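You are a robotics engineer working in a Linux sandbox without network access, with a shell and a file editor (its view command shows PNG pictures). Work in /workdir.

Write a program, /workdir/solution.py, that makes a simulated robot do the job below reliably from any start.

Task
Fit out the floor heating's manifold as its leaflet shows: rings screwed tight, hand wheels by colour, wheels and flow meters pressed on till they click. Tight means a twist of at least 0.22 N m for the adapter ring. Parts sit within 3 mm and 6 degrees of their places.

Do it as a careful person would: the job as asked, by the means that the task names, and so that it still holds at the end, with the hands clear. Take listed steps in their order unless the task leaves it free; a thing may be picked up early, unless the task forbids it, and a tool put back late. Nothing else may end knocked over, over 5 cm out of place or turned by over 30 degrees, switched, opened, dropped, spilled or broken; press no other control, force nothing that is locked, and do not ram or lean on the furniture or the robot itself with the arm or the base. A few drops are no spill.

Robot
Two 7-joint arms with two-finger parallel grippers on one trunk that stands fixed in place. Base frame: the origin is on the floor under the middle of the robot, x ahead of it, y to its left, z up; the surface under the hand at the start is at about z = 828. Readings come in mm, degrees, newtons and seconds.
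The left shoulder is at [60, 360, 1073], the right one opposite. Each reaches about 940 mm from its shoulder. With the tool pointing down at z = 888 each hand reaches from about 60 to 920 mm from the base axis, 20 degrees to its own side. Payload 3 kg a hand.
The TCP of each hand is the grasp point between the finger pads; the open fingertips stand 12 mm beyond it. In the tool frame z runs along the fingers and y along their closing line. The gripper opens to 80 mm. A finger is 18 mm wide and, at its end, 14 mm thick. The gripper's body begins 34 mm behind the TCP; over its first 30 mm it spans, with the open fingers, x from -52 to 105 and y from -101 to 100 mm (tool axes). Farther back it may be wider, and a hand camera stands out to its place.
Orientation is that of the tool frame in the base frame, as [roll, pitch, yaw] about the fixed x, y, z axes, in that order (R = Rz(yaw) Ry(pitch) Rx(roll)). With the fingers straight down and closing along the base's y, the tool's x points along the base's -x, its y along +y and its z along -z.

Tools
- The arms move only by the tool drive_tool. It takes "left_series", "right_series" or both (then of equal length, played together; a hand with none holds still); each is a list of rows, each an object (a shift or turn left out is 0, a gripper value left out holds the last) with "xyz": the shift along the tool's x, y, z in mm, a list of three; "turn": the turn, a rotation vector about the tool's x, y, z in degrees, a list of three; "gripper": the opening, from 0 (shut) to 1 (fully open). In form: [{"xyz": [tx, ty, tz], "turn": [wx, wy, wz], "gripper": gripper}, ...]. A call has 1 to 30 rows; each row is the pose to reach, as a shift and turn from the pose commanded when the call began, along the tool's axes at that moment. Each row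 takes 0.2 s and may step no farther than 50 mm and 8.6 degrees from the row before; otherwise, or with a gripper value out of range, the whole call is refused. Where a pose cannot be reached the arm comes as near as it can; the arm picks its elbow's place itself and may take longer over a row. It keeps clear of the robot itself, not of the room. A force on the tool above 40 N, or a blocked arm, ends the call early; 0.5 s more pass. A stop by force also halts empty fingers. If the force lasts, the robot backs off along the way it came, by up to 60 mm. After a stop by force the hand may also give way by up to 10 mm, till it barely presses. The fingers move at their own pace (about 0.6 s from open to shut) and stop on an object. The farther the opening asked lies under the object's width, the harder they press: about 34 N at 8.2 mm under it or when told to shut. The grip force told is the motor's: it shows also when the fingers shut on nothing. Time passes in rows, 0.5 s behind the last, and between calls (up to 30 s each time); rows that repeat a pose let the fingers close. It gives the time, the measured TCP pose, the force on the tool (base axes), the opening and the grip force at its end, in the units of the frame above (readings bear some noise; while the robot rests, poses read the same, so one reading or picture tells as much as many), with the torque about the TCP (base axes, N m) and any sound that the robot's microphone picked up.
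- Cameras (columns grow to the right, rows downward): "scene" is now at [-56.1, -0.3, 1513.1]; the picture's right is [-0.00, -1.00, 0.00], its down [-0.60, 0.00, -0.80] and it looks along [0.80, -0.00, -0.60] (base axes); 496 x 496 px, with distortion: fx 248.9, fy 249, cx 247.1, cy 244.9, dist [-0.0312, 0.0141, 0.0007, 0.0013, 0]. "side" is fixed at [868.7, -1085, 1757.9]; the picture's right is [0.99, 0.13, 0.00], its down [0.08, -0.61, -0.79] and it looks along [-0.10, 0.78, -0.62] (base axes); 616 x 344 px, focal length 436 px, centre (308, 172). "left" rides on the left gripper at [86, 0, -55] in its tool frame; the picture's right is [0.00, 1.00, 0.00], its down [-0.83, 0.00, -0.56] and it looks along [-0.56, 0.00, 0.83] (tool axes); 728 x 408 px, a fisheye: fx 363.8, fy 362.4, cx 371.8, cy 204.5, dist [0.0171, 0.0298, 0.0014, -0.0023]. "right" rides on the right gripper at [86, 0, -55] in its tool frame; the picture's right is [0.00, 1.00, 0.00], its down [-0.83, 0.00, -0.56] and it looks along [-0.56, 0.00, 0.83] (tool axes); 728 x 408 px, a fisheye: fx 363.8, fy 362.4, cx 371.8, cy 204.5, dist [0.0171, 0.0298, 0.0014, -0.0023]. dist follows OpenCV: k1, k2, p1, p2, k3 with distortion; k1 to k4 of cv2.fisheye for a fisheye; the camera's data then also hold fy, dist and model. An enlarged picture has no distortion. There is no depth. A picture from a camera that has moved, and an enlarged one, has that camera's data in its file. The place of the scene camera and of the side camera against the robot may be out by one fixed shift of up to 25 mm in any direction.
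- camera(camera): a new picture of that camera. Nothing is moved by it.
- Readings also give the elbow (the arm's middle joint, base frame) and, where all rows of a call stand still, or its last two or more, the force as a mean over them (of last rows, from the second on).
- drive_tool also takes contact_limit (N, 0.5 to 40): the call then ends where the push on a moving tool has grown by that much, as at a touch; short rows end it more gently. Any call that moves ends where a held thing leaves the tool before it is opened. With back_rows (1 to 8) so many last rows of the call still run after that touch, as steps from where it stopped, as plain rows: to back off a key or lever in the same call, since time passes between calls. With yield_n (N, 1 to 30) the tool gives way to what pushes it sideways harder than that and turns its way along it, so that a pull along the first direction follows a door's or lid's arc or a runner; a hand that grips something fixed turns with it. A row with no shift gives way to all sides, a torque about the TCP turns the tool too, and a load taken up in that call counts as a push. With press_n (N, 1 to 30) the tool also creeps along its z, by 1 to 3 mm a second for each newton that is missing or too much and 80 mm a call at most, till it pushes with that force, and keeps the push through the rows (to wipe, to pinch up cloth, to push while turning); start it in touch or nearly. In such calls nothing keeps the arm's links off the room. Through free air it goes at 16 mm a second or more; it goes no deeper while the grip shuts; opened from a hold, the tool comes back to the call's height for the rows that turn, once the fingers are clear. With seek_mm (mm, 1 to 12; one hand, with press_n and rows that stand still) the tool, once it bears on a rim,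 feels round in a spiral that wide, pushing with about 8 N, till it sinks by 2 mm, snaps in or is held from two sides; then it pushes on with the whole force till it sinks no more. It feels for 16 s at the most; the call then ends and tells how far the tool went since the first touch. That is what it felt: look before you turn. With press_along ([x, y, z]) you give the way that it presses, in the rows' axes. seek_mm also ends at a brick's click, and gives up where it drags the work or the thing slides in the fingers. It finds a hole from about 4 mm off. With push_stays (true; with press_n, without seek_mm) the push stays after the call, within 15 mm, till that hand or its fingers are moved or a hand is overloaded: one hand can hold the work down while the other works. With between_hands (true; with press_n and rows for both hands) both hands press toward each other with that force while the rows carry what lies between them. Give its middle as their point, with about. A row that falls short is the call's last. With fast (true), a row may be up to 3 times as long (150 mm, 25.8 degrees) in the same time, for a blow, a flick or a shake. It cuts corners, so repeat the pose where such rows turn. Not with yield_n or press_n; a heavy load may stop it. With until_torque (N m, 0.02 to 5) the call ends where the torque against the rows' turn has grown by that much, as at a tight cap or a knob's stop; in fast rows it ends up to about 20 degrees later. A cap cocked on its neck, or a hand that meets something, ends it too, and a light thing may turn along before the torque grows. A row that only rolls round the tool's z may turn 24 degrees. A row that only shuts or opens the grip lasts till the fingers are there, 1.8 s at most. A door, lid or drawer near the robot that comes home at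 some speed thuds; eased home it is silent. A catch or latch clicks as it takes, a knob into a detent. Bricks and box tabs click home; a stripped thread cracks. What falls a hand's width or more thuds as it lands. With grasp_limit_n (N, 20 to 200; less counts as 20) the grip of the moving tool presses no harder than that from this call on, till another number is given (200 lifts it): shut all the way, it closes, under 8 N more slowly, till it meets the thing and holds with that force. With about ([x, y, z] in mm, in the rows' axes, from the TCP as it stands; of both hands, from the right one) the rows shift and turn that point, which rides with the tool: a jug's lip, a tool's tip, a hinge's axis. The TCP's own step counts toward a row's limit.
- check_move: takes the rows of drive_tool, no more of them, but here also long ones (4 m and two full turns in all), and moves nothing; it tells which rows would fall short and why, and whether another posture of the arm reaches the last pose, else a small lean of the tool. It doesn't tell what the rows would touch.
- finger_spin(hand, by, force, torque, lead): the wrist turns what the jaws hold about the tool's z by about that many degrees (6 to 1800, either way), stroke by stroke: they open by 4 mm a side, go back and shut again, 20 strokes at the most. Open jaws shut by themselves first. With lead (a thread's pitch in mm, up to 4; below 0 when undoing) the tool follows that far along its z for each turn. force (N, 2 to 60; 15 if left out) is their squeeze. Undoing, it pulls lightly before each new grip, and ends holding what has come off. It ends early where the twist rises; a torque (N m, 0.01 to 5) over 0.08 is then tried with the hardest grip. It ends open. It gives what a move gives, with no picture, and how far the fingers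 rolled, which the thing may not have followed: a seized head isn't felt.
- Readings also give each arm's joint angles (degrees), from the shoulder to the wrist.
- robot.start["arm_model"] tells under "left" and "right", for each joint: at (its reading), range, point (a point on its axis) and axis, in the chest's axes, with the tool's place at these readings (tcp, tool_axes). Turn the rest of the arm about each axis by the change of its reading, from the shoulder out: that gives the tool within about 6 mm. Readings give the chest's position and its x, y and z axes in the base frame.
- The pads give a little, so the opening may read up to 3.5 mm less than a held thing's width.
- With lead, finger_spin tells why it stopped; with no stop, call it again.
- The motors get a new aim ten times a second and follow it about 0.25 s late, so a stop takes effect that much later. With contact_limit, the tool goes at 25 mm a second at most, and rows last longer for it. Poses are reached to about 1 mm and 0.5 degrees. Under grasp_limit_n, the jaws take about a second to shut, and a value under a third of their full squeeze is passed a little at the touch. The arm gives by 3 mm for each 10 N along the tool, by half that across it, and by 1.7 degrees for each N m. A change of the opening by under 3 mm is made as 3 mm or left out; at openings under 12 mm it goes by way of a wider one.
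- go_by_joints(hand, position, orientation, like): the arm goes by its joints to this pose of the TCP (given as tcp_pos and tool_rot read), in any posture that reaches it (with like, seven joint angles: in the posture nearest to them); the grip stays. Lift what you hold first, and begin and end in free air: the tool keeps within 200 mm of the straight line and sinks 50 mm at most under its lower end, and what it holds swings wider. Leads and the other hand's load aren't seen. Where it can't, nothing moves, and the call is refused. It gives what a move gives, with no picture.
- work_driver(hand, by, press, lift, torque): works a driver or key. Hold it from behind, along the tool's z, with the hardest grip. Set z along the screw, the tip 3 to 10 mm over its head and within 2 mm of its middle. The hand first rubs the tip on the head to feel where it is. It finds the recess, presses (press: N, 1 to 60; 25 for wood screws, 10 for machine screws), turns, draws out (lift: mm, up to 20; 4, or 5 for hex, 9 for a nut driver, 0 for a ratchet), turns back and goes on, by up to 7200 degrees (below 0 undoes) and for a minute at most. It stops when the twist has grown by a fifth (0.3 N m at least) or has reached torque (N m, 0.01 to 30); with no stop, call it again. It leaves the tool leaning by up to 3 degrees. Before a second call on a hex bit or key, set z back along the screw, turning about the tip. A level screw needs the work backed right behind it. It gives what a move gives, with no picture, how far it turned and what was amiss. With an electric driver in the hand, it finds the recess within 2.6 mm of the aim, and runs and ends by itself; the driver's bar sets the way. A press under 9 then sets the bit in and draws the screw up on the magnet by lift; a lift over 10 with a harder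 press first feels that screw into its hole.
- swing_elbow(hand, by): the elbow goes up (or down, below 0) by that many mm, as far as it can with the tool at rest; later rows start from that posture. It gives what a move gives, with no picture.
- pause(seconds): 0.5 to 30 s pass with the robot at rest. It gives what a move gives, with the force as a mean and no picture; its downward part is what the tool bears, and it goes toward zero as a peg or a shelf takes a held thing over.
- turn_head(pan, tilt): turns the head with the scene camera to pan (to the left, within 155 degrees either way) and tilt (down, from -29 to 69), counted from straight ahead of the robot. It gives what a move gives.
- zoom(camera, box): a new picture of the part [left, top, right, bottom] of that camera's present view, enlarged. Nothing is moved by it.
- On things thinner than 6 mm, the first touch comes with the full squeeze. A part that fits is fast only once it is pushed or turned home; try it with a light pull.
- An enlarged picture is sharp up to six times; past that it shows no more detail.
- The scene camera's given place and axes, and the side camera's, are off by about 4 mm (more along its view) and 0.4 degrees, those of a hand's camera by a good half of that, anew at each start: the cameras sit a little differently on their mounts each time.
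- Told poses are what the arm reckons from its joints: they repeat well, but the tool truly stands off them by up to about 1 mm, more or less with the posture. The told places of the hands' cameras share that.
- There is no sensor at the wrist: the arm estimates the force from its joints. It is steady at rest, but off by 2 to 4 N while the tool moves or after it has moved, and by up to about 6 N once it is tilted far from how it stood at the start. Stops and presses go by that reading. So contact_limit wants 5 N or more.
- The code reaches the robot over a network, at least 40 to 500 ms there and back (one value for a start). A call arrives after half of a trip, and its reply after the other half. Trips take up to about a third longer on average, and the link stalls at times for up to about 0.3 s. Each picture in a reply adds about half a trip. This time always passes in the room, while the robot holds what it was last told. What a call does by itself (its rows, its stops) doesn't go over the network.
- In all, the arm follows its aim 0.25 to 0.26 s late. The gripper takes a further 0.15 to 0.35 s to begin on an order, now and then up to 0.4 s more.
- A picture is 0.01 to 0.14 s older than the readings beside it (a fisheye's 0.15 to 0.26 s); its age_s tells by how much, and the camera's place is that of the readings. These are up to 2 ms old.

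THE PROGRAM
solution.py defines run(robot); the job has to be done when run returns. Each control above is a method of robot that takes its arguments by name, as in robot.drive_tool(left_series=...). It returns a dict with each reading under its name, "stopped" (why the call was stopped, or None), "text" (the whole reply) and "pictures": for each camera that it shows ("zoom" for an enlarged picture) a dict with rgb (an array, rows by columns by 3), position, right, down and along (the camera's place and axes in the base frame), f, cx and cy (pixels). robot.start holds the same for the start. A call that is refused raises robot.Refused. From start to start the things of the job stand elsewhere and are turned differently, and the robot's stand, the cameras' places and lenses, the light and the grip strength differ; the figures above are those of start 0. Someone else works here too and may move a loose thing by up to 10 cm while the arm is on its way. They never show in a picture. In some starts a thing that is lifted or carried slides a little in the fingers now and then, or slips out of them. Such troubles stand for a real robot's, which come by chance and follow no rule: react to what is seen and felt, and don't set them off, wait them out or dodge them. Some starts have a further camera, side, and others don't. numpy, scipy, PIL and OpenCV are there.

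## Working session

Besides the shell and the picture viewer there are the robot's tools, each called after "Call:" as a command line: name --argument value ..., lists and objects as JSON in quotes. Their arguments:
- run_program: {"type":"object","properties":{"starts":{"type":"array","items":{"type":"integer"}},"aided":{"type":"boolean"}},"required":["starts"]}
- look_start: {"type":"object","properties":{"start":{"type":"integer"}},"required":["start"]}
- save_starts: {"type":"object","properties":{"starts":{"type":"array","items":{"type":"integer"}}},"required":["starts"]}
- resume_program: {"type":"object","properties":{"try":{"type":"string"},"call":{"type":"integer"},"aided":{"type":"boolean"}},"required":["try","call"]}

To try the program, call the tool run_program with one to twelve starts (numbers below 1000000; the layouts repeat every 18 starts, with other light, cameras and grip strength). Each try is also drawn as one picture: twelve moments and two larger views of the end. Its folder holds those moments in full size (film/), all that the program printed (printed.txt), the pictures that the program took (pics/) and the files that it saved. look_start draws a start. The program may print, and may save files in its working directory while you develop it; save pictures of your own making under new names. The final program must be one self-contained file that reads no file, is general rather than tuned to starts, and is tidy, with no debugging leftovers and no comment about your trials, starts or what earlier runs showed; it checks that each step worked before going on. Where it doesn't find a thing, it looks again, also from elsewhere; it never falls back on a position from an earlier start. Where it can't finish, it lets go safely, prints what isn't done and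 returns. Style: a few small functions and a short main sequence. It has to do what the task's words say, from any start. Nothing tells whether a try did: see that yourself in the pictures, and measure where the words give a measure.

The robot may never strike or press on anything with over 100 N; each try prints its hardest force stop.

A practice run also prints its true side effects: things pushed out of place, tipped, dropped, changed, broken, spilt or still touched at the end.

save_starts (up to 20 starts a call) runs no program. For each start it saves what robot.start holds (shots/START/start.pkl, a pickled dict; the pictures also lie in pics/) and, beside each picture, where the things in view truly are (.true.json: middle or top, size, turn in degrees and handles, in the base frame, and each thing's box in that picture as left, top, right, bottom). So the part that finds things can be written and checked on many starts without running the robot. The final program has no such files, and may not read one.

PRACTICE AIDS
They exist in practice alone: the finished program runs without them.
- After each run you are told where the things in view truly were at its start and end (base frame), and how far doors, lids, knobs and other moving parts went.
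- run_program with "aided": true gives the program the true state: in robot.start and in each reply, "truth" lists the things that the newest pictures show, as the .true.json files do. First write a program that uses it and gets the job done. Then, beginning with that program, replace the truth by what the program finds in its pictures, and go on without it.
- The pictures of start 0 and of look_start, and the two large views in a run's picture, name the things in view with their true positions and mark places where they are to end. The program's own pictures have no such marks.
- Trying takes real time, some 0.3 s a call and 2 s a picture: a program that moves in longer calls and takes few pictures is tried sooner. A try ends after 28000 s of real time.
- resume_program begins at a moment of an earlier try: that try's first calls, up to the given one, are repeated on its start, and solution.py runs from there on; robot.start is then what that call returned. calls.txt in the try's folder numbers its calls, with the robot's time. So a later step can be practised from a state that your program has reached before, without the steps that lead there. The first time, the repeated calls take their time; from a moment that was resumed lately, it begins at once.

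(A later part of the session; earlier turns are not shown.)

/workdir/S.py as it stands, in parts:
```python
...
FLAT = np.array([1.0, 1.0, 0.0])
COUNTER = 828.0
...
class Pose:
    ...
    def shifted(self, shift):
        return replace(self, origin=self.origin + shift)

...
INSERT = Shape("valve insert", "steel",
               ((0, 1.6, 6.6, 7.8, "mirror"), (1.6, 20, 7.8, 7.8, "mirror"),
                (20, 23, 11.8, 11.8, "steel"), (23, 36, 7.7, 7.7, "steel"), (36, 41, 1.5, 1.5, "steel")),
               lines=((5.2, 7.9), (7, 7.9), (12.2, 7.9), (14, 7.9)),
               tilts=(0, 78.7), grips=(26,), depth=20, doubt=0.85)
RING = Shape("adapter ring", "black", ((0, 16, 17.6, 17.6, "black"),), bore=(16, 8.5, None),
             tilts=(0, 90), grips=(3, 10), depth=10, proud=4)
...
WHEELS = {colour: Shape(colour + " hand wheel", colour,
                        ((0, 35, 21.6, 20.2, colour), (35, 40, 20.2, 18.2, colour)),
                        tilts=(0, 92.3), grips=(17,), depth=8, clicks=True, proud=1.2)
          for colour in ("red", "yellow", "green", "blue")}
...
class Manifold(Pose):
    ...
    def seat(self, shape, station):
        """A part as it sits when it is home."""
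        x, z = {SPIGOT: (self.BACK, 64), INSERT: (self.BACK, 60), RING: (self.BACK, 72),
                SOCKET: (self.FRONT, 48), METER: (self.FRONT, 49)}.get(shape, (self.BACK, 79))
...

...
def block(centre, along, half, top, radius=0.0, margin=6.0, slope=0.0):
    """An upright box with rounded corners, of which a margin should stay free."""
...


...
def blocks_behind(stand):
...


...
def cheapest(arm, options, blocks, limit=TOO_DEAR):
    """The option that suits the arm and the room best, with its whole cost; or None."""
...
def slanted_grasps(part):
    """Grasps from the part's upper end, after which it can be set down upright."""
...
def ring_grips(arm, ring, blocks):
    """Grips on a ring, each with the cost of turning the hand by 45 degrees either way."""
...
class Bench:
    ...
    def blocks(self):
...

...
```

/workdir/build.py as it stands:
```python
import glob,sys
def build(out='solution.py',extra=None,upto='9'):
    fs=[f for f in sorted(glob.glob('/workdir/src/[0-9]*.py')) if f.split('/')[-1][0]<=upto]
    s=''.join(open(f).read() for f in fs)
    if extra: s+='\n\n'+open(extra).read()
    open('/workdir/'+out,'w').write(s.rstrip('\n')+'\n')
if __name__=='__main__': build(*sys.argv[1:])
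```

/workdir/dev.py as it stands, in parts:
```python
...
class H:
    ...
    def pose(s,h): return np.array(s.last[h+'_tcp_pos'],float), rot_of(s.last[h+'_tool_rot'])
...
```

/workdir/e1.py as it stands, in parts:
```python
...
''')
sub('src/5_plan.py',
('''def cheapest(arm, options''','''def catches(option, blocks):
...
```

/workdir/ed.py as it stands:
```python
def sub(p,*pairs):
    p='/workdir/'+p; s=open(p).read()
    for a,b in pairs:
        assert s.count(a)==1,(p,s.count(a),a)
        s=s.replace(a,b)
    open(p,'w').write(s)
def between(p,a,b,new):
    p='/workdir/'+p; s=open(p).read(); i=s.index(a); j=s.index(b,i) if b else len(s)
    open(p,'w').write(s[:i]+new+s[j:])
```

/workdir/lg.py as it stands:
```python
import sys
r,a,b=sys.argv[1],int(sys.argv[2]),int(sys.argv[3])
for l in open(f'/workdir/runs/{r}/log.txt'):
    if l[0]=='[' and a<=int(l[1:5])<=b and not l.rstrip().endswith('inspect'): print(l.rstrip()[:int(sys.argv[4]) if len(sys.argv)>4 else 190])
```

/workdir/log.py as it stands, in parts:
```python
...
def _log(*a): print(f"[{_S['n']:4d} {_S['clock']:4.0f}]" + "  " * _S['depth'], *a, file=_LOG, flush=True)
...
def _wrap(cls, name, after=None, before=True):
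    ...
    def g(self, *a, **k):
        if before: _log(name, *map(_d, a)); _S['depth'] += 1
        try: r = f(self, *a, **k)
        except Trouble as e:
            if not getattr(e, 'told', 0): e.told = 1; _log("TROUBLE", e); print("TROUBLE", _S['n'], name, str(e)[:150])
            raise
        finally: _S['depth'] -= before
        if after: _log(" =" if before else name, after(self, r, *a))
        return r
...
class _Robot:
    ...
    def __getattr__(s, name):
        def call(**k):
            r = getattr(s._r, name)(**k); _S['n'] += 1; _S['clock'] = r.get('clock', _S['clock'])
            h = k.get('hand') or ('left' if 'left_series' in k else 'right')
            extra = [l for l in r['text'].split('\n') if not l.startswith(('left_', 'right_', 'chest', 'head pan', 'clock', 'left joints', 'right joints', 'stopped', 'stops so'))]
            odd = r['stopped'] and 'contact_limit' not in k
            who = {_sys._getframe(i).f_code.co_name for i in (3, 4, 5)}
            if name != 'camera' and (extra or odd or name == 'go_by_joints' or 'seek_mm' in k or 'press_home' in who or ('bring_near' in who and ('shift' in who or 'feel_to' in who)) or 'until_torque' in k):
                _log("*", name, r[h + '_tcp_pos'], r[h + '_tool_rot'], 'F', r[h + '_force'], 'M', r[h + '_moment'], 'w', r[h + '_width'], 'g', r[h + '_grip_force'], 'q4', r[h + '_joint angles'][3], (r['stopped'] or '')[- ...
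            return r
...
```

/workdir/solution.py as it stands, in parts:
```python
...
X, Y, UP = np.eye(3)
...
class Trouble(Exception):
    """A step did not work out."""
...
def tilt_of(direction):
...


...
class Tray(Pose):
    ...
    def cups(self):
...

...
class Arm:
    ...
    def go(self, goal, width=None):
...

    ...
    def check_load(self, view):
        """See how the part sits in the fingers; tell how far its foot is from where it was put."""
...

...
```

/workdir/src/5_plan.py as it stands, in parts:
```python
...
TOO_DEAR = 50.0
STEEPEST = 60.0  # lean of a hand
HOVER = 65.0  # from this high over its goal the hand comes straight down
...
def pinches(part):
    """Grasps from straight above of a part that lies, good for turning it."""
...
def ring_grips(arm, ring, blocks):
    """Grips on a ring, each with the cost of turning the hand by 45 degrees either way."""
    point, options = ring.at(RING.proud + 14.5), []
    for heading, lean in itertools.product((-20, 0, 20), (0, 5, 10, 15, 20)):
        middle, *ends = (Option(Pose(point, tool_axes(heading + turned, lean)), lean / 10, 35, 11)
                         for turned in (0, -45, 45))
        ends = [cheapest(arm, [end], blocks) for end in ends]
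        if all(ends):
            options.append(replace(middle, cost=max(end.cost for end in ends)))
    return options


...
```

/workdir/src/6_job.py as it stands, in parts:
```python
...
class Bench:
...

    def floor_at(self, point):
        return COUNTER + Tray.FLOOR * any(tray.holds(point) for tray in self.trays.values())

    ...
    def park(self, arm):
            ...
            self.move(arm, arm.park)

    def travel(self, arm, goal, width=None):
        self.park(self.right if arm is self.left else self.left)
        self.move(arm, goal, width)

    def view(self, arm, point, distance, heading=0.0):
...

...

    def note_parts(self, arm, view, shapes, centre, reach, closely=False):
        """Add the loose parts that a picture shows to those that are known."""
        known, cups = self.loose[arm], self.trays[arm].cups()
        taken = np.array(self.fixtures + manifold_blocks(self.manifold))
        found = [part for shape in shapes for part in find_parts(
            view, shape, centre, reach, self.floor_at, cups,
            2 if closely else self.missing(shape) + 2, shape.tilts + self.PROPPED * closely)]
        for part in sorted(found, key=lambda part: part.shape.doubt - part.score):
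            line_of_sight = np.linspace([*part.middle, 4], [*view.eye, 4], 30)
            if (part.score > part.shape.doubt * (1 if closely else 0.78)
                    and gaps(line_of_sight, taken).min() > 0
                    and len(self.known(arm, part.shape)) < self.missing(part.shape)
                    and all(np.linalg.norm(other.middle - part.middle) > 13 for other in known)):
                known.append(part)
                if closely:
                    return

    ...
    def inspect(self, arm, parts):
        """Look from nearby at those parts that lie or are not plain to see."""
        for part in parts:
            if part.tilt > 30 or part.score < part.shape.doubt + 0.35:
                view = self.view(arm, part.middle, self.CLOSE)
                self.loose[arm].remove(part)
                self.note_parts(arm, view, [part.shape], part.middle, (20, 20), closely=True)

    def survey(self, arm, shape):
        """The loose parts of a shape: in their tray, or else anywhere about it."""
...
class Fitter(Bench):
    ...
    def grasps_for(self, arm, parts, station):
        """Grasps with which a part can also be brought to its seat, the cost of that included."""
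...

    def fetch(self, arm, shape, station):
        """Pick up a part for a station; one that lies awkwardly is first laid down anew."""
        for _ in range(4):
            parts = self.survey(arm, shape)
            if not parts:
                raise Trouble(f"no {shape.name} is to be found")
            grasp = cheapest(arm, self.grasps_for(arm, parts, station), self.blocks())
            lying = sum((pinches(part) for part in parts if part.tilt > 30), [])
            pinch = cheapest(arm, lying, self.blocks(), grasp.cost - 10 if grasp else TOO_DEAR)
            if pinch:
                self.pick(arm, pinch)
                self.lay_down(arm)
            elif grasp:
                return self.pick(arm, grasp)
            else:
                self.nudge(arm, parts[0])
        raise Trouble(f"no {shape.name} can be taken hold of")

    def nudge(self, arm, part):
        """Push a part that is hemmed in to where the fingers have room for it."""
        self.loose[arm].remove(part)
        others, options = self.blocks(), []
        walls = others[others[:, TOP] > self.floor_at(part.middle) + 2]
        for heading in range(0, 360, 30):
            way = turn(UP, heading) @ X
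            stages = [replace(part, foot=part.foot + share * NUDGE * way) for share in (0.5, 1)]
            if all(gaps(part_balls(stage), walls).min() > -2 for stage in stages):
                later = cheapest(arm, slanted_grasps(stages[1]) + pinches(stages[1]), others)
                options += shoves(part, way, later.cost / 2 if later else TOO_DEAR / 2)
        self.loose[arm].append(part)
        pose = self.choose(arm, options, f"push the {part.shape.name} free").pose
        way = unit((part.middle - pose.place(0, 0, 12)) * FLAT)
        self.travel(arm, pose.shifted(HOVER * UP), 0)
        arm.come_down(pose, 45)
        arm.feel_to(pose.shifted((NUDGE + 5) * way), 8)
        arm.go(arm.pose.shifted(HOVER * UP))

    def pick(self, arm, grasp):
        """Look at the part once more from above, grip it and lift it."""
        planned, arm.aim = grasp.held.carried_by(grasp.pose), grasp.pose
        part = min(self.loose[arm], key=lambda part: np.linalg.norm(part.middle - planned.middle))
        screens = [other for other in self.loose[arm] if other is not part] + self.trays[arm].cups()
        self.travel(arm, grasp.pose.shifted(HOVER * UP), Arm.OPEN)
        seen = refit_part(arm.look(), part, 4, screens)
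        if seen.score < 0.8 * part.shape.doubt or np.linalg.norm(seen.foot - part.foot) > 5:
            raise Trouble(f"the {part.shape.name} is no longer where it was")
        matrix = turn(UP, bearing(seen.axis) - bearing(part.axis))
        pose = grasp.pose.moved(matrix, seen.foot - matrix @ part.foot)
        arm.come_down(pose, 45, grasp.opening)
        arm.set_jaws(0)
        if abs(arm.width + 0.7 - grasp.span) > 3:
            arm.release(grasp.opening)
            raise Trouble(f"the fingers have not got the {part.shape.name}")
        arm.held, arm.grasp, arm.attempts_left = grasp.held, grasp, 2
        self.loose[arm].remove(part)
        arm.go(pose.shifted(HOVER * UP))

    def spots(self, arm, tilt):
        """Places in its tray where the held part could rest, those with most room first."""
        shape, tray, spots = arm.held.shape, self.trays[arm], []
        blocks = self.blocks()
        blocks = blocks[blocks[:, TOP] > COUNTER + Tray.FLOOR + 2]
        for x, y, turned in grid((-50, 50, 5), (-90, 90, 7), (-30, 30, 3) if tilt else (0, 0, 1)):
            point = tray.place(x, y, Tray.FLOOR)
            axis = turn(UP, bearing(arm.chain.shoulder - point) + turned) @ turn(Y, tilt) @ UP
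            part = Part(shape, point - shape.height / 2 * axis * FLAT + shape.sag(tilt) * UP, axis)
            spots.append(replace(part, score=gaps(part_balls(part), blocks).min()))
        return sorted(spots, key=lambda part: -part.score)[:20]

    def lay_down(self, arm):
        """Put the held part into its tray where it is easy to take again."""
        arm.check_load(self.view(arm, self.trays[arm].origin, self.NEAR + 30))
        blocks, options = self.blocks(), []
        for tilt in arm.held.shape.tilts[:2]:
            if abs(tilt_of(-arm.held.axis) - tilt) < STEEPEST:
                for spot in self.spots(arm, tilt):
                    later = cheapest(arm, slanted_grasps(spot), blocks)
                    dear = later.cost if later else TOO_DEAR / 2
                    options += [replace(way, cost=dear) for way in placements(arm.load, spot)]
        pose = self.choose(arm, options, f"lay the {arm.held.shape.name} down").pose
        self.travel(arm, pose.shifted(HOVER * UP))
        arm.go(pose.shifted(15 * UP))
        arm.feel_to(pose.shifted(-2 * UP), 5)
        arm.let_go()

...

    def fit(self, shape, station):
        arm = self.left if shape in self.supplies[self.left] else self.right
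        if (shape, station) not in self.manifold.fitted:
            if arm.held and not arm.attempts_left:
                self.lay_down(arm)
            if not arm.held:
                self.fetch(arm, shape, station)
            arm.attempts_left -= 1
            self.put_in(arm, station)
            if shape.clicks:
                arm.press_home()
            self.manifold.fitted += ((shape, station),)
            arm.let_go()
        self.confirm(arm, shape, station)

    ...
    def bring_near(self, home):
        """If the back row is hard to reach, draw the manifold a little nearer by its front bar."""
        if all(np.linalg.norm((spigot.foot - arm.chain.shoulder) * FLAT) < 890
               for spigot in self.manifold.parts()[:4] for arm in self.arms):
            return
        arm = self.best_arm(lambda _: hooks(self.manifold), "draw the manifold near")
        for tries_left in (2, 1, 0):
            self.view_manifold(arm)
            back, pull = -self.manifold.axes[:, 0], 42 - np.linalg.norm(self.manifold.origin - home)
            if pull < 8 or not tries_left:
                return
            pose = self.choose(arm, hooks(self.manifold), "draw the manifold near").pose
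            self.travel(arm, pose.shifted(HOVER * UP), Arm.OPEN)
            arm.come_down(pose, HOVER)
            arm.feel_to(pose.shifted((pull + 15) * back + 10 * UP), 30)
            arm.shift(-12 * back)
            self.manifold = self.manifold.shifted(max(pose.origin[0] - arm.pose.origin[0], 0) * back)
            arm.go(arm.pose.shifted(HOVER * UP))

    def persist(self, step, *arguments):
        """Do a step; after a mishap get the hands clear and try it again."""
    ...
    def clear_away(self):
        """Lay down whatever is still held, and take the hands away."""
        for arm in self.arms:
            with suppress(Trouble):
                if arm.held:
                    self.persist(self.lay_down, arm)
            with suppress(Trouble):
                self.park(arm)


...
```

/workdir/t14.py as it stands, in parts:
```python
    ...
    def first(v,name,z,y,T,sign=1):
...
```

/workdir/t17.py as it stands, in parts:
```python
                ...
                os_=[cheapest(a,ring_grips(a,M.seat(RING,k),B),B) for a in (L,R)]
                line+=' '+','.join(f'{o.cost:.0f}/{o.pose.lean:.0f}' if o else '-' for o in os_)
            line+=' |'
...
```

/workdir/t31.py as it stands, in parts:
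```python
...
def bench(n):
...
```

View /workdir/runs/033_start62/film.png

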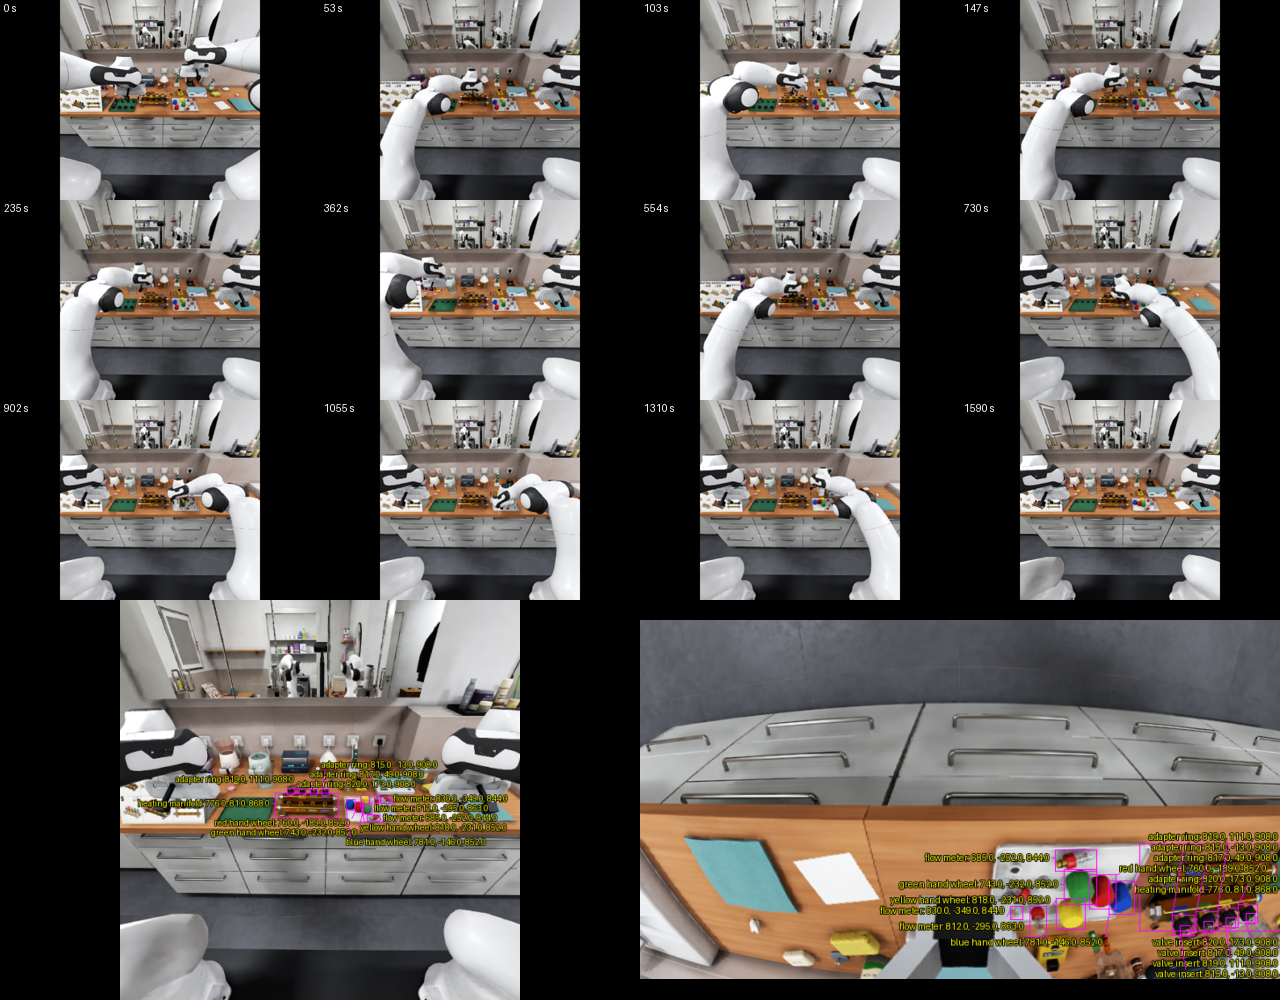

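```bash
cd /workdir && python3 lg.py 033_start62 0 60 230; grep -n "stopped in\|force" runs/033_start62/calls.txt | head -5; sed -n 25,50p runs/033_start62/calls.txt | cut -c1-160; python3 lg.py 030_start44 0 60 230 | tail -22;  python3 lg.py 030_start38 0 60 230 | tail -22
```

```text
[   4    8] search <[806.9  78.  828. ] y-0.5 s1.60>
[   7   18] view_manifold <[810.3  77.6 828. ] y-1.8 s1.36>
[  11   25] calibrate [ 1.4 -3.   3.4  0.  -0.   0.2]
[  13   28] search <[ 766.6 -247.6  828. ] y-1.6 s1.77>
[  16   36] view_manifold <[807.1  78.  828. ] y-0.7 s1.83>
[  20   42] calibrate [ 1.8 -2.   0.8  0.  -0.1  0. ]
[  22   46] search <[756.1 399.4 828. ] y-0.2 s1.59>
[  24   48] -- done step 1
[  24   48] bring_near [804.9  80.2 828. ]
[  24   48]   choose draw the manifold near <opt 0.1 at [806.7  80.2 868. ] h-1 lean7 span80+0>
[  26   51]   view_manifold <[804.8  80.9 828. ] y-0.8 s1.93>
[  26   51]   choose draw the manifold near <opt 0.1 at [806.6  80.8 868. ] h-1 lean7 span80+0>
[  31   60]   feel_to False miss [ 0.7 -0.2  0.1] F[-0.8  0.9  0.6]
[  33   63]   * drive_tool [781.8, 83.8, 878.0] [180.0, 7.8, 179.3] F [0.0, 1.2, -0.4] M [-0.1, -0.04, 0.02] w 79.9 g 0.1 q4 74.0 the force on the tool changed by as much as was asked; the commanded pose now lies on the row's line
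[  33   63]   feel_to True miss [31.5  2.2  0. ] F[ 0.   1.2 -0.4]
[  34   64]   * drive_tool [793.6, 83.7, 877.1] [180.0, 7.8, 179.3] F [-2.1, 0.3, -1.2] M [0.03, -0.24, 0.03] w 79.9 g 0.1 q4 69.4  []
[  37   67]   view_manifold <[790.1  80.7 828. ] y-0.5 s1.95>
[  37   67]   choose draw the manifold near <opt 0.0 at [791.9  80.7 868. ] h-1 lean0 span80+0>
[  40   73]   feel_to False miss [ 0.2 -0.3  0.3] F[-0.4  0.5  1.8]
[  43   77]   * drive_tool [770.3, 83.6, 876.9] [-179.7, 0.7, 179.5] F [-0.3, 0.1, -1.2] M [0.07, -0.12, -0.16] w 79.9 g 0.1 q4 68.9 the force on the tool changed by as much as was asked; the commanded pose now lies on the row's l
[  43   77]   feel_to True miss [20.6  2.5 -1.1] F[-0.3  0.1 -1.2]
[  44   78]   * drive_tool [782.4, 83.5, 876.5] [-179.7, 0.6, 179.5] F [-1.1, 1.1, -1.2] M [0.04, -0.11, -0.08] w 79.9 g 0.2 q4 63.4  []
[  47   81]   view_manifold <[777.1  82.1 828. ] y-0.3 s2.09>
[  47   81] -- done step 2
[  47   81] fit valve insert 3
[  49   85]   survey ada[710. 368.]t0:2.04 ada[710. 432.]t0:2.03 ada[710. 304.]t0:1.97 ada[710. 496.]t0:1.94 val[757. 494.]t0:1.57 val[841. 456.]t0:1.50 val[833. 319.]t0:1.49 val[843. 518.]t0:1.35
[  49   85]   pick left <opt 1.5 at [833.  319.4 872.6] h-0 lean24 span15+16>
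[  51   89]     see/pick d[-0.2  0.7  0. ] turn 0.0 s1.41
[  55   95]     feel_to False miss [ 0.2  0.5 -0.3] F[-1.   0.3  1.2]
[  59   99]     set_jaws 0 w14.1 F[-1.2  0.5  0.4]
[  60  101]   put_in left 3
[  60  101]     choose fit the valve insert <opt 0.7 at [818.6 -11.2 928.6] h-20 lean24 span15+10>
25 51.1 s drive_tool
26 51.2 s camera
27 53.2 s drive_tool
28 54.3 s drive_tool
29 55.3 s drive_tool
30 56.3 s drive_tool
31 59.5 s drive_tool
32 60.5 s drive_tool
33 62.8 s drive_tool
34 64.2 s drive_tool
35 65.4 s drive_tool
36 67.0 s drive_tool
37 67.2 s camera
38 69.0 s drive_tool
39 70.0 s drive_tool
40 73.3 s drive_tool
41 74.3 s drive_tool
42 75.3 s drive_tool
43 77.3 s drive_tool
44 78.5 s drive_tool
45 79.7 s drive_tool
46 81.3 s drive_tool
47 81.5 s camera
48 84.7 s drive_tool
49 84.8 s camera
50 88.7 s drive_tool
[  24   54] bring_near [806.1  79.7 828. ]
[  24   54]   choose draw the manifold near <opt 0.1 at [807.9  79.6 868. ] h-1 lean7 span80+0>
[  26   58]   view_manifold <[805.8  79.6 828. ] y-0.9 s1.92>
[  26   58]   choose draw the manifold near <opt 0.1 at [807.6  79.5 868. ] h-1 lean7 span80+0>
[  31   70]   feel_to False miss [-0.2 -0.5 -0.7] F[-0.3  0.3  0.9]
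[  33   74]   * drive_tool [772.8, 83.1, 882.2] [-179.8, 8.1, 179.4] F [-0.6, 0.1, 1.4] M [-0.11, 0.05, -0.04] w 80.0 g 0.1 the force on the tool changed by as much as was asked; the commanded pose now lies on the row's line, as f
[  33   74]   feel_to True miss [21.9  2.7  4.2] F[-0.6  0.1  1.4]
[  34   75]   * drive_tool [785.2, 83.4, 881.8] [-179.8, 8.1, 179.4] F [-1.4, 1.1, 1.2] M [-0.25, -0.03, 0.04] w 80.0 g 0.2  []
[  37   79]   view_manifold <[780.3  80.8 828. ] y-0.5 s2.08>
[  37   79]   choose draw the manifold near <opt 0.0 at [782.1  80.8 868. ] h-0 lean0 span80+0>
[  42   89]   feel_to False miss [-0.3 -0.5 -0.3] F[-0.2  2.3  2.2]
[  46   96]   * drive_tool [755.4, 83.4, 880.1] [179.9, 0.6, 179.5] F [13.4, 0.8, -0.3] M [-0.18, -0.17, -0.2] w 80.0 g 0.0  []
[  46   96]   feel_to False miss [4.5 2.4 2.1] F[13.4  0.8 -0.3]
[  47   97]   * drive_tool [763.5, 81.0, 877.8] [179.9, 0.0, 179.3] F [-1.0, 0.3, 0.5] M [-0.04, -0.21, 0.18] w 80.0 g 0.0  []
[  50  101]   view_manifold <[765.8  81.4 828. ] y-0.4 s2.11>
[  50  101] -- done step 2
[  50  101] fit valve insert 3
[  54  110]   inspect <valve insert [844.5 518.4 832. ] t0 b0 s1.44>
[  54  110]   survey ada[711. 496.]t0:1.99 ada[711. 368.]t0:1.97 ada[711. 432.]t0:1.96 ada[710. 304.]t0:1.78 val[758. 494.]t0:1.41 val[842. 456.]t0:1.32 val[834. 319.]t0:1.32 val[844. 518.]t0:1.44
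[  54  110]   pick left <opt 0.4 at [834.1 319.1 871.6] h-0 lean12 span15+16>
[  56  114]     see/pick d[-0.1 -0.4  0. ] turn 0.0 s1.46
[  58  119]     feel_to False miss [0.4 0.2 0.4] F[0.  0.9 2.6]
[  27   56]   view_manifold <[782.4 -80.4 828. ] y-2.5 s2.03>
[  27   56]   choose draw the manifold near <opt 0.0 at [784.2 -80.5 868. ] h-2 lean0 span80+0>
[  31   64]   feel_to False miss [-0.4 -0.1 -1. ] F[ 0.3 -1.6  1. ]
[  35   70]   * drive_tool [736.0, -82.2, 881.0] [-179.9, 0.8, 176.9] F [2.1, -0.2, 1.7] M [0.06, 0.23, -0.03] w 79.9 g 0.2 the force on the tool changed by as much as was asked; the commanded pose now lies on the row's line, as f
[  35   70]   feel_to True miss [ 7.9 -4.2  3. ] F[ 2.1 -0.2  1.7]
[  36   72]   * drive_tool [747.4, -82.3, 881.1] [-179.9, 0.8, 176.9] F [1.1, 0.9, 2.7] M [-0.21, 0.13, -0.11] w 79.9 g 0.1  []
[  39   75]   view_manifold <[744.  -79.8 828. ] y-3.3 s2.05>
[  39   75] -- done step 2
[  39   75] fit valve insert 3
[  42   82]   survey ada[702. 227.]t0:2.15 ada[769. 277.]t0:2.03 ada[725. 149.]t0:2.01 val[789. 138.]t0:1.60 ada[695. 346.]t0:1.83 val[775. 207.]t0:1.51 val[781. 327.]t0:1.39 val[853. 158.]t0:1.37
[  42   82]   pick left <opt 3.4 at [789.3 137.8 873. ] h-12 lean36 span15+16>
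[  44   87]     see/pick d[1.2 0.2 0. ] turn 0.0 s1.41
[  47   93]     feel_to False miss [-0.3 -0.5  0. ] F[1.5 0.  1.6]
[  49   96]     set_jaws 0 w13.9 F[1.2 0.4 1.3]
[  50   97]   put_in left 3
[  50   97]     choose fit the valve insert <opt 1.6 at [ 780.5 -175.1  929. ] h-40 lean36 span15+10>
[  52  100]     view_manifold <[745.1 -79.9 828. ] y-3.2 s1.61>
[  52  100]     see/held d[ 0.2 -0.2 -0.6] foot[ 0.7 -0.6 -0.8] turn -2.1 s0.50
[  52  100]     choose fit the valve insert <opt 2.1 at [ 782.1 -175.3  929.4] h-40 lean34 span15+10>
[  57  109]     feel_to False miss [-0.8 -0.2 -0.1] F[ 1.  -0.4  0.2]
[  60  111]     see/held d[ 0.1 -0.1 -0.1] foot[ 0.4 -0.3 -0.1] turn -1.0 s0.63
[  60  111]     see/check_aim d[ 0.8 -0.7  0. ] turn 0.0 s1.77
```

```bash
cd /workdir && cat t16.py | head -60; cat t31.py | head -40
```

```text
from viz import *
import sys
class Fake: pass
TR=pickle.load(open('trays.pkl','rb'))
RES={}
for k in ('meter','insert','ring','wheel'): RES.update(pickle.load(open(f'res_{k}.pkl','rb')))
def setup(n):
    r=Fake(); r.start=pickle.load(open(f'shots/{n}/start.pkl','rb')); L,R=Arm(r,'left'),Arm(r,'right')
    m=truth(n)[0]; M=Manifold(np.array([*m['centre'][:2],COUNTER]),turn(UP,m['yaw']+90))
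    G,W=(Tray(*TR[n,c],name=c) for c in ('green tray','white tray')); leaf=find_leaflet(cview(n,2),G)
    P={sh:[Part(sh,f,a) for f,a,s in RES[n,sh.name][:1 if 'wheel' in sh.name else 4]] for sh in (INSERT,RING,METER,*WHEELS.values())}
    return L,R,M,G,W,leaf,P
def desc(o):
    if o is None: return 'NONE'
    sl=np.degrees(np.arctan2(*(-o.held.axis[[0,2]])))
    return f"{o.cost:.1f}(h{bearing(-o.pose.axes[:,0]):.0f},s{sl:.0f})"
if __name__=='__main__':
  for n in map(int,sys.argv[1:]):
    t=time.time(); L,R,M,G,W,leaf,P=setup(n); M0=M
    behind=box(M,(135,500),(-200,200),260,12)
    M=M.shifted(-X*min(max(M.origin[0]-710,0),85))
    def room(): return np.array([block(np.zeros(3),X,(2000,2000),COUNTER,margin=2),behind,*tray_blocks(G),*tray_blocks(W),*manifold_blocks(M),*leaflet_blocks(leaf),*(b for ps in P.values() for p in ps for b in part_blocks(p))])
    line=f'{n} '
    for arm,sh,st in [(L,s,k) for s in (INSERT,RING) for k in (3,2,1,0)]+[(R,w,k) for k,w in enumerate(WHEELS.values())]+[(R,METER,k) for k in range(4)]:
        if sh is METER: M=replace(M0,fitted=M.fitted)
        B=room(); cache={}; opts=[]
        for p in P[sh]:
            for g in slanted_grasps(p):
                key=tuple(np.round(np.r_[g.held.axis*20,g.held.foot/4]))
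                if key not in cache: cache[key]=cheapest(arm,placements(g,M.seat(sh,st)),B)
                if cache[key]: g.cost+=cache[key].cost; g.p=p; opts.append(g)
        g=cheapest(arm,opts,B)
        if g is None:
            g=cheapest(arm,[o for p in P[sh] for o in pinches(p)],B); line+=' pinch'
        line+=' '+desc(g)
        p=min(P[sh],key=lambda p:np.linalg.norm(p.foot-g.held.carried_by(g.pose).foot)) if g else P[sh][0]
        P[sh].remove(p); M=replace(M,fitted=M.fitted+((sh,st),))
        if st==(0 if arm is L else 3): line+=' |'
    print(line,round(time.time()-t))
from t16 import *
def bench(n):
    L,R,M,G,W,leaf,P=setup(n); r=Fake(); r.start=pickle.load(open(f'shots/{n}/start.pkl','rb'))
    j=Fitter(r); j.manifold=M; j.trays={j.left:G,j.right:W}
    j.fixtures=[block(np.zeros(3),X,(2000,2000),COUNTER,margin=2),*blocks_behind(M),*blocks_behind(G),*blocks_behind(W),*leaflet_blocks(leaf)]
    return j,P
if __name__=='__main__':
  for n in map(int,sys.argv[1:]):
    j,P=bench(n); line=f'{n}'; t=time.time()
    for arm,k in ((j.left,2),(j.right,3)):
        j.note_parts(arm,cview(n,k),j.supplies[arm],j.trays[arm].origin,(112,140))
        for sh in j.supplies[arm]:
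            K=j.known(arm,sh); line+=f' {sh.name[:3]}'
            for p in P[sh]:
                q=min(K,key=lambda q:np.linalg.norm(q.middle-p.middle)); e=np.linalg.norm(q.middle-p.middle)
                line+=f" {q.score:.2f}{'L' if q.tilt>30 else ''}"+(f'(!{e:.0f})' if e>2 or q.axis@p.axis<.98 else '')
    print(line,round(time.time()-t),flush=True)
```

```bash
cd /workdir && cat > t37.py <<'EOF'
from t31 import *
j,P=bench(8); M0=j.manifold
for x in (760,775,790,800):
  for y in (-31,0,80):
    d=np.array([x,y,COUNTER])-M0.origin
    j.manifold=M=replace(M0.shifted(d),fitted=tuple((s,k) for s in (INSERT,RING) for k in range(4)))
    j.fixtures=[block(np.zeros(3),X,(2000,2000),COUNTER,margin=2),*blocks_behind(M.shifted(42*X))]
    j.trays={}
    B=j.blocks(); line=f'{x} {y} screw '
    for k in range(4):
        os_=[cheapest(a,ring_grips(a,M.seat(RING,k),B),B) for a in j.arms]
        line+=' '+','.join(f'{o.cost:.0f}/{o.pose.lean:.0f}' if o else '-' for o in os_)
    line+=' wheel'
    for k in range(4):
        s=M.seat(WHEELS['red'],k)
        os_=[cheapest(a,slanted_grasps(s),B) for a in j.arms]
        line+=' '+','.join((f'{o.cost:.0f}/{o.pose.lean:.0f}' if o else '-')+f'@{np.linalg.norm((s.foot-a.chain.shoulder)*FLAT):.0f}' for o,a in zip(os_,j.arms))
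    print(line,flush=True)
EOF
time python3 t37.py
```

```text
760 -31 screw  2/10,- 4/20,4/20 -,2/10 -,0/0 wheel 0/12@801,1/24@855 1/12@825,1/12@825 1/24@853,0/12@799 2/36@885,0/0@777
760 0 screw  1/5,- 3/15,- -,2/10 -,1/5 wheel 0/12@790,2/36@870 0/12@812,1/24@839 1/24@838,0/12@811 2/36@868,0/12@787
760 80 screw  0/0,- 1/5,- 2/10,- 4/20,3/15 wheel 0/0@767,3/45@914 0/12@783,2/36@879 0/12@804,1/24@846 1/24@829,0/12@817
775 -31 screw  3/15,- 7/20,7/20 -,2/15 -,1/5 wheel 0/12@815,2/36@868 1/24@839,1/24@838 1/24@866,0/12@813 2/36@897,0/12@791
775 0 screw  2/10,- 4/20,- -,4/20 -,2/10 wheel 0/12@804,2/36@883 1/24@826,1/24@852 1/24@852,1/12@825 2/36@881,0/12@801
775 80 screw  1/0,- 2/5,- 3/15,- -,4/20 wheel 0/12@781,7/51@927 0/12@798,2/36@892 0/12@818,1/24@860 1/24@843,1/24@831
790 -31 screw  4/20,- -,- -,4/20 -,2/10 wheel 1/24@829,2/36@881 1/24@852,1/24@852 2/36@880,1/24@827 3/45@910,0/12@805
790 0 screw  3/15,- 7/20,- -,6/20 -,2/15 wheel 0/12@819,2/36@896 1/24@840,1/24@865 1/24@865,1/24@838 2/36@894,0/12@815
790 80 screw  1/5,- 3/10,- 4/20,- -,- wheel 0/12@796,-@939 0/12@812,2/45@904 1/24@832,2/36@873 1/24@856,1/24@845
800 -31 screw  5/20,- -,- -,5/20 -,3/15 wheel 1/24@839,2/36@890 1/24@862,1/24@861 2/36@888,1/24@836 4/51@919,0/12@815
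800 0 screw  4/20,- -,- -,- -,3/15 wheel 1/24@828,2/45@905 1/24@849,2/36@874 2/36@874,1/24@848 2/45@903,1/12@824
800 80 screw  2/10,- 3/15,- 7/20,- -,- wheel 0/12@806,-@947 0/12@821,3/45@913 1/24@841,2/36@882 1/24@865,1/24@854
real	0m27.386s
user	0m27.374s
sys	0m0.072s
```

```bash
cd /workdir && cat > e2.py <<'EOF'
from ed import *
sub('src/5_plan.py',
("itertools.product((-20, 0, 20), (0, 5, 10, 15, 20)):","itertools.product((-20, 0, 20), range(0, 31, 5)):"))
sub('src/6_job.py',
('''    def floor_at(self, point):''','''    def keeper(self, shape):
        """The arm on whose side the tray with the parts of a shape is."""
        return self.left if shape in self.supplies[self.left] else self.right

    def other(self, arm):
        return self.right if arm is self.left else self.left

    def floor_at(self, point):'''),
("self.park(self.right if arm is self.left else self.left)","self.park(self.other(arm))"),
('''    def note_parts(self, arm, view, shapes, centre, reach, closely=False):''','''    def note_parts(self, arm, view, shapes, centre, reach, closely=False):'''),
('''        part = min(self.loose[arm], key=lambda part: np.linalg.norm(part.middle - planned.middle))
        screens = [other for other in self.loose[arm] if other is not part] + self.trays[arm].cups()
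''','''        loose, tray = (things[self.keeper(planned.shape)] for things in (self.loose, self.trays))
        part = min(loose, key=lambda part: np.linalg.norm(part.middle - planned.middle))
        screens = [other for other in loose if other is not part] + tray.cups()
'''),
('''        self.loose[arm].remove(part)
        arm.go(pose.shifted(HOVER * UP))
''','''        loose.remove(part)
        arm.go(pose.shifted(HOVER * UP))
'''),
('''    def spots(self, arm, tilt):
        """Places in its tray where the held part could rest, those with most room first."""
        shape, tray, spots = arm.held.shape, self.trays[arm], []
        blocks = self.blocks()
''','''    def spots(self, arm, shape, tilt):
        """Places in its tray where a part could wait for an arm, those with most room first."""
        blocks, tray, spots = self.blocks(), self.trays[self.keeper(shape)], []
'''),
('''    def lay_down(self, arm):
        """Put the held part into its tray where it is easy to take again."""
        arm.check_load(self.view(arm, self.trays[arm].origin, self.NEAR + 30))
        blocks, options = self.blocks(), []
        for tilt in arm.held.shape.tilts[:2]:
            if abs(tilt_of(-arm.held.axis) - tilt) < STEEPEST:
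                for spot in self.spots(arm, tilt):
                    later = cheapest(arm, slanted_grasps(spot), blocks)
''','''    def lay_down(self, arm, taker):
        """Put the held part into its tray where it is easy for the taker to pick up."""
        arm.check_load(self.view(arm, self.trays[arm].origin, self.NEAR + 30))
        blocks, options = self.blocks(), []
        for tilt in arm.held.shape.tilts:
            if abs(tilt_of(-arm.held.axis) - tilt) < STEEPEST:
                for spot in self.spots(taker, arm.held.shape, tilt):
                    later = cheapest(taker, slanted_grasps(spot), blocks)
'''),
('''        arm = self.left if shape in self.supplies[self.left] else self.right
        if (shape, station) not in self.manifold.fitted:
            if arm.held and not arm.attempts_left:
                self.lay_down(arm)
            if not arm.held:
''','''        arm = self.fitter_for(shape, station)
        if (shape, station) not in self.manifold.fitted:
            for hand in self.arms:
                if hand.held and (hand is not arm or not hand.attempts_left):
                    self.lay_down(hand, arm)
            if not arm.held:
'''),
('''    def fit(self, shape, station):
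''','''    def fitter_for(self, shape, station):
        """The arm that is to fit a part: its keeper, unless the other reaches the seat far better."""
        arm, grasps = self.keeper(shape), slanted_grasps(self.manifold.seat(shape, station))
        own = cheapest(arm, grasps, self.blocks())
        better = cheapest(self.other(arm), grasps, self.blocks(), own.cost - 12 if own else TOO_DEAR)
        return self.other(arm) if better else arm

    def fit(self, shape, station):
'''),
("self.persist(self.lay_down, arm)","self.persist(self.lay_down, arm, arm)"),
("for tries_left in (2, 1, 0):","for tries_left in reversed(range(8)):"),
("if pull < 8 or not tries_left:","if pull < 5 or not tries_left:"),
)
between('src/6_job.py','    def fetch(self','    def nudge(','''    def fetch(self, arm, shape, station):
        """Pick up a part for a station; one that is awkward to take is first laid down anew."""
        keeper = self.keeper(shape)
        for _ in range(4):
            parts = self.survey(keeper, shape)
            if not parts:
                raise Trouble(f"no {shape.name} is to be found")
            grasp = cheapest(arm, self.grasps_for(arm, parts, station), self.blocks())
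            helps = sum((pinches(part) if part.tilt > 30 else slanted_grasps(part)
                         for part in parts if part.tilt > 30 or arm is not keeper), [])
            help_ = cheapest(keeper, helps, self.blocks(), grasp.cost - 10 if grasp else TOO_DEAR)
            if help_:
                self.pick(keeper, help_)
                self.lay_down(keeper, arm)
            elif grasp:
                return self.pick(arm, grasp)
            else:
                self.nudge(keeper, parts[0])
        raise Trouble(f"no {shape.name} can be taken hold of")

''')
EOF
python3 e2.py; python3 build.py solution.py log.py; grep -n "def fit(self" -A22 src/6_job.py
```

```text
317:    def fit(self, shape, station):
318-        arm = self.fitter_for(shape, station)
319-        if (shape, station) not in self.manifold.fitted:
320-            for hand in self.arms:
321-                if hand.held and (hand is not arm or not hand.attempts_left):
322-                    self.lay_down(hand, arm)
323-            if not arm.held:
324-                self.fetch(arm, shape, station)
325-            arm.attempts_left -= 1
326-            self.put_in(arm, station)
327-            if shape.clicks:
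328-                arm.press_home()
329-            self.manifold.fitted += ((shape, station),)
330-            arm.let_go()
331-        self.confirm(arm, shape, station)
332-
333-    def best_arm(self, options, purpose):
334-        """The arm that has the cheapest of its options, the nearer one being preferred."""
335-        def cost(arm):
336-            option = cheapest(arm, options(arm), self.blocks())
337-            if option is None:
338-                return np.inf
339-            return option.cost + np.linalg.norm(option.pose.origin - arm.chain.shoulder) / 20
```

```bash
cd /workdir && cat > e3.py <<'EOF'
from ed import *
sub('src/6_job.py',
('''        for _ in range(4):
            parts = self.survey(keeper, shape)''','''        for bother in (10, 20, 35, TOO_DEAR):
            parts = self.survey(keeper, shape)'''),
("grasp.cost - 10 if grasp else TOO_DEAR)","grasp.cost - bother if grasp else TOO_DEAR)"))
sub('log.py',
('''            odd = r['stopped'] and 'contact_limit' not in k
''','''            odd = r['stopped'] and 'contact_limit' not in k
            _S['last'] = r['text']
'''),
('''_log("TROUBLE", e); print''','''_log("TROUBLE", e, _S.get('last', '').replace('\\n', ' | ') if 'get there' in str(e) else ''); print'''))
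EOF
python3 e3.py; python3 build.py solution.py log.py; ls runs/033_start62/ck_*; echo '{"ck":"033_start62/ck_437.pkl","until":16}' > opt.json; sed -n 436,439p runs/033_start62/calls.txt
```

```text
runs/033_start62/ck_103.pkl
runs/033_start62/ck_129.pkl
runs/033_start62/ck_157.pkl
runs/033_start62/ck_187.pkl
runs/033_start62/ck_214.pkl
runs/033_start62/ck_239.pkl
runs/033_start62/ck_24.pkl
runs/033_start62/ck_266.pkl
runs/033_start62/ck_307.pkl
runs/033_start62/ck_350.pkl
runs/033_start62/ck_393.pkl
runs/033_start62/ck_437.pkl
runs/033_start62/ck_47.pkl
runs/033_start62/ck_76.pkl
436 749.5 s drive_tool
437 750.7 s drive_tool
438 753.7 s drive_tool
439 753.8 s camera
```

Call:
resume_program --try "033_start62" --call 437

```text
start 62: the program ran to its end; ended at 859 s after 75 calls; force stops 0; side effects: none; picture: runs/034_start62/film.png
truly, at the start (base frame, mm): heating manifold middle [805.0, 80.0, 868.0], turned -91.0 degrees; valve insert middle [844.0, 519.0, 852.0], turned -68.0 degrees; valve insert middle [841.0, 457.0, 852.0], turned -146.0 degrees; valve insert middle [758.0, 494.0, 852.0], turned 166.0 degrees; valve insert middle [834.0, 320.0, 852.0], turned 155.0 degrees; adapter ring middle [711.0, 497.0, 840.0], turned -90.0 degrees; red hand wheel middle [699.0, -154.0, 852.0], turned -5.0 degrees; flow meter middle [813.0, -294.0, 863.0], turned -92.0 degrees; adapter ring middle [710.0, 433.0, 840.0], turned -90.0 degrees; yellow hand wheel middle [819.0, -229.0, 852.0], turned -92.0 degrees; flow meter middle [830.0, -350.0, 844.0], turned -161.0 degrees; adapter ring middle [710.0, 369.0, 840.0], turned -90.0 degrees; green hand wheel middle [745.0, -231.0, 852.0], turned -44.0 degrees; flow meter middle [685.0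, -252.0, 844.0], turned 44.0 degrees; adapter ring middle [710.0, 305.0, 840.0], turned -90.0 degrees; blue hand wheel middle [782.0, -146.0, 852.0], turned -74.0 degrees
truly, at the end (base frame, mm): heating manifold middle [776.0, 81.0, 868.0], turned -91.0 degrees; valve insert middle [820.0, 173.0, 908.0], turned -56.0 degrees; valve insert middle [817.0, 49.0, 908.0], turned -157.0 degrees; valve insert middle [819.0, 111.0, 908.0], turned 108.0 degrees; valve insert middle [815.0, -13.0, 908.0], turned 136.0 degrees; adapter ring middle [820.0, 173.0, 908.0], turned 167.0 degrees; red hand wheel middle [820.0, 173.0, 927.0], turned 13.0 degrees; flow meter middle [813.0, -294.0, 863.0], turned -92.0 degrees; adapter ring middle [817.0, 49.0, 908.0], turned -117.0 degrees; yellow hand wheel middle [819.0, 111.0, 927.0], turned -27.0 degrees; flow meter middle [830.0, -350.0, 844.0], turned -161.0 degrees; adapter ring middle [815.0, -13.0, 908.0], turned -132.0 degrees; green hand wheel middle [745.0, -231.0, 852.0], turned -44.0 degrees; flow meter middle [685.0, -252.0, 844.0], turned 45.0 degrees; adapter ring middle [819.0, 111.0, 908.0], turned 179.0 degrees; blue hand wheel middle [782.0, -146.0, 852.0], turned -74.0 degrees
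real 153 cpu 8 sim 859.0
```

```bash
cd /workdir && echo '{}' > opt.json
```

```text
(no output)
```

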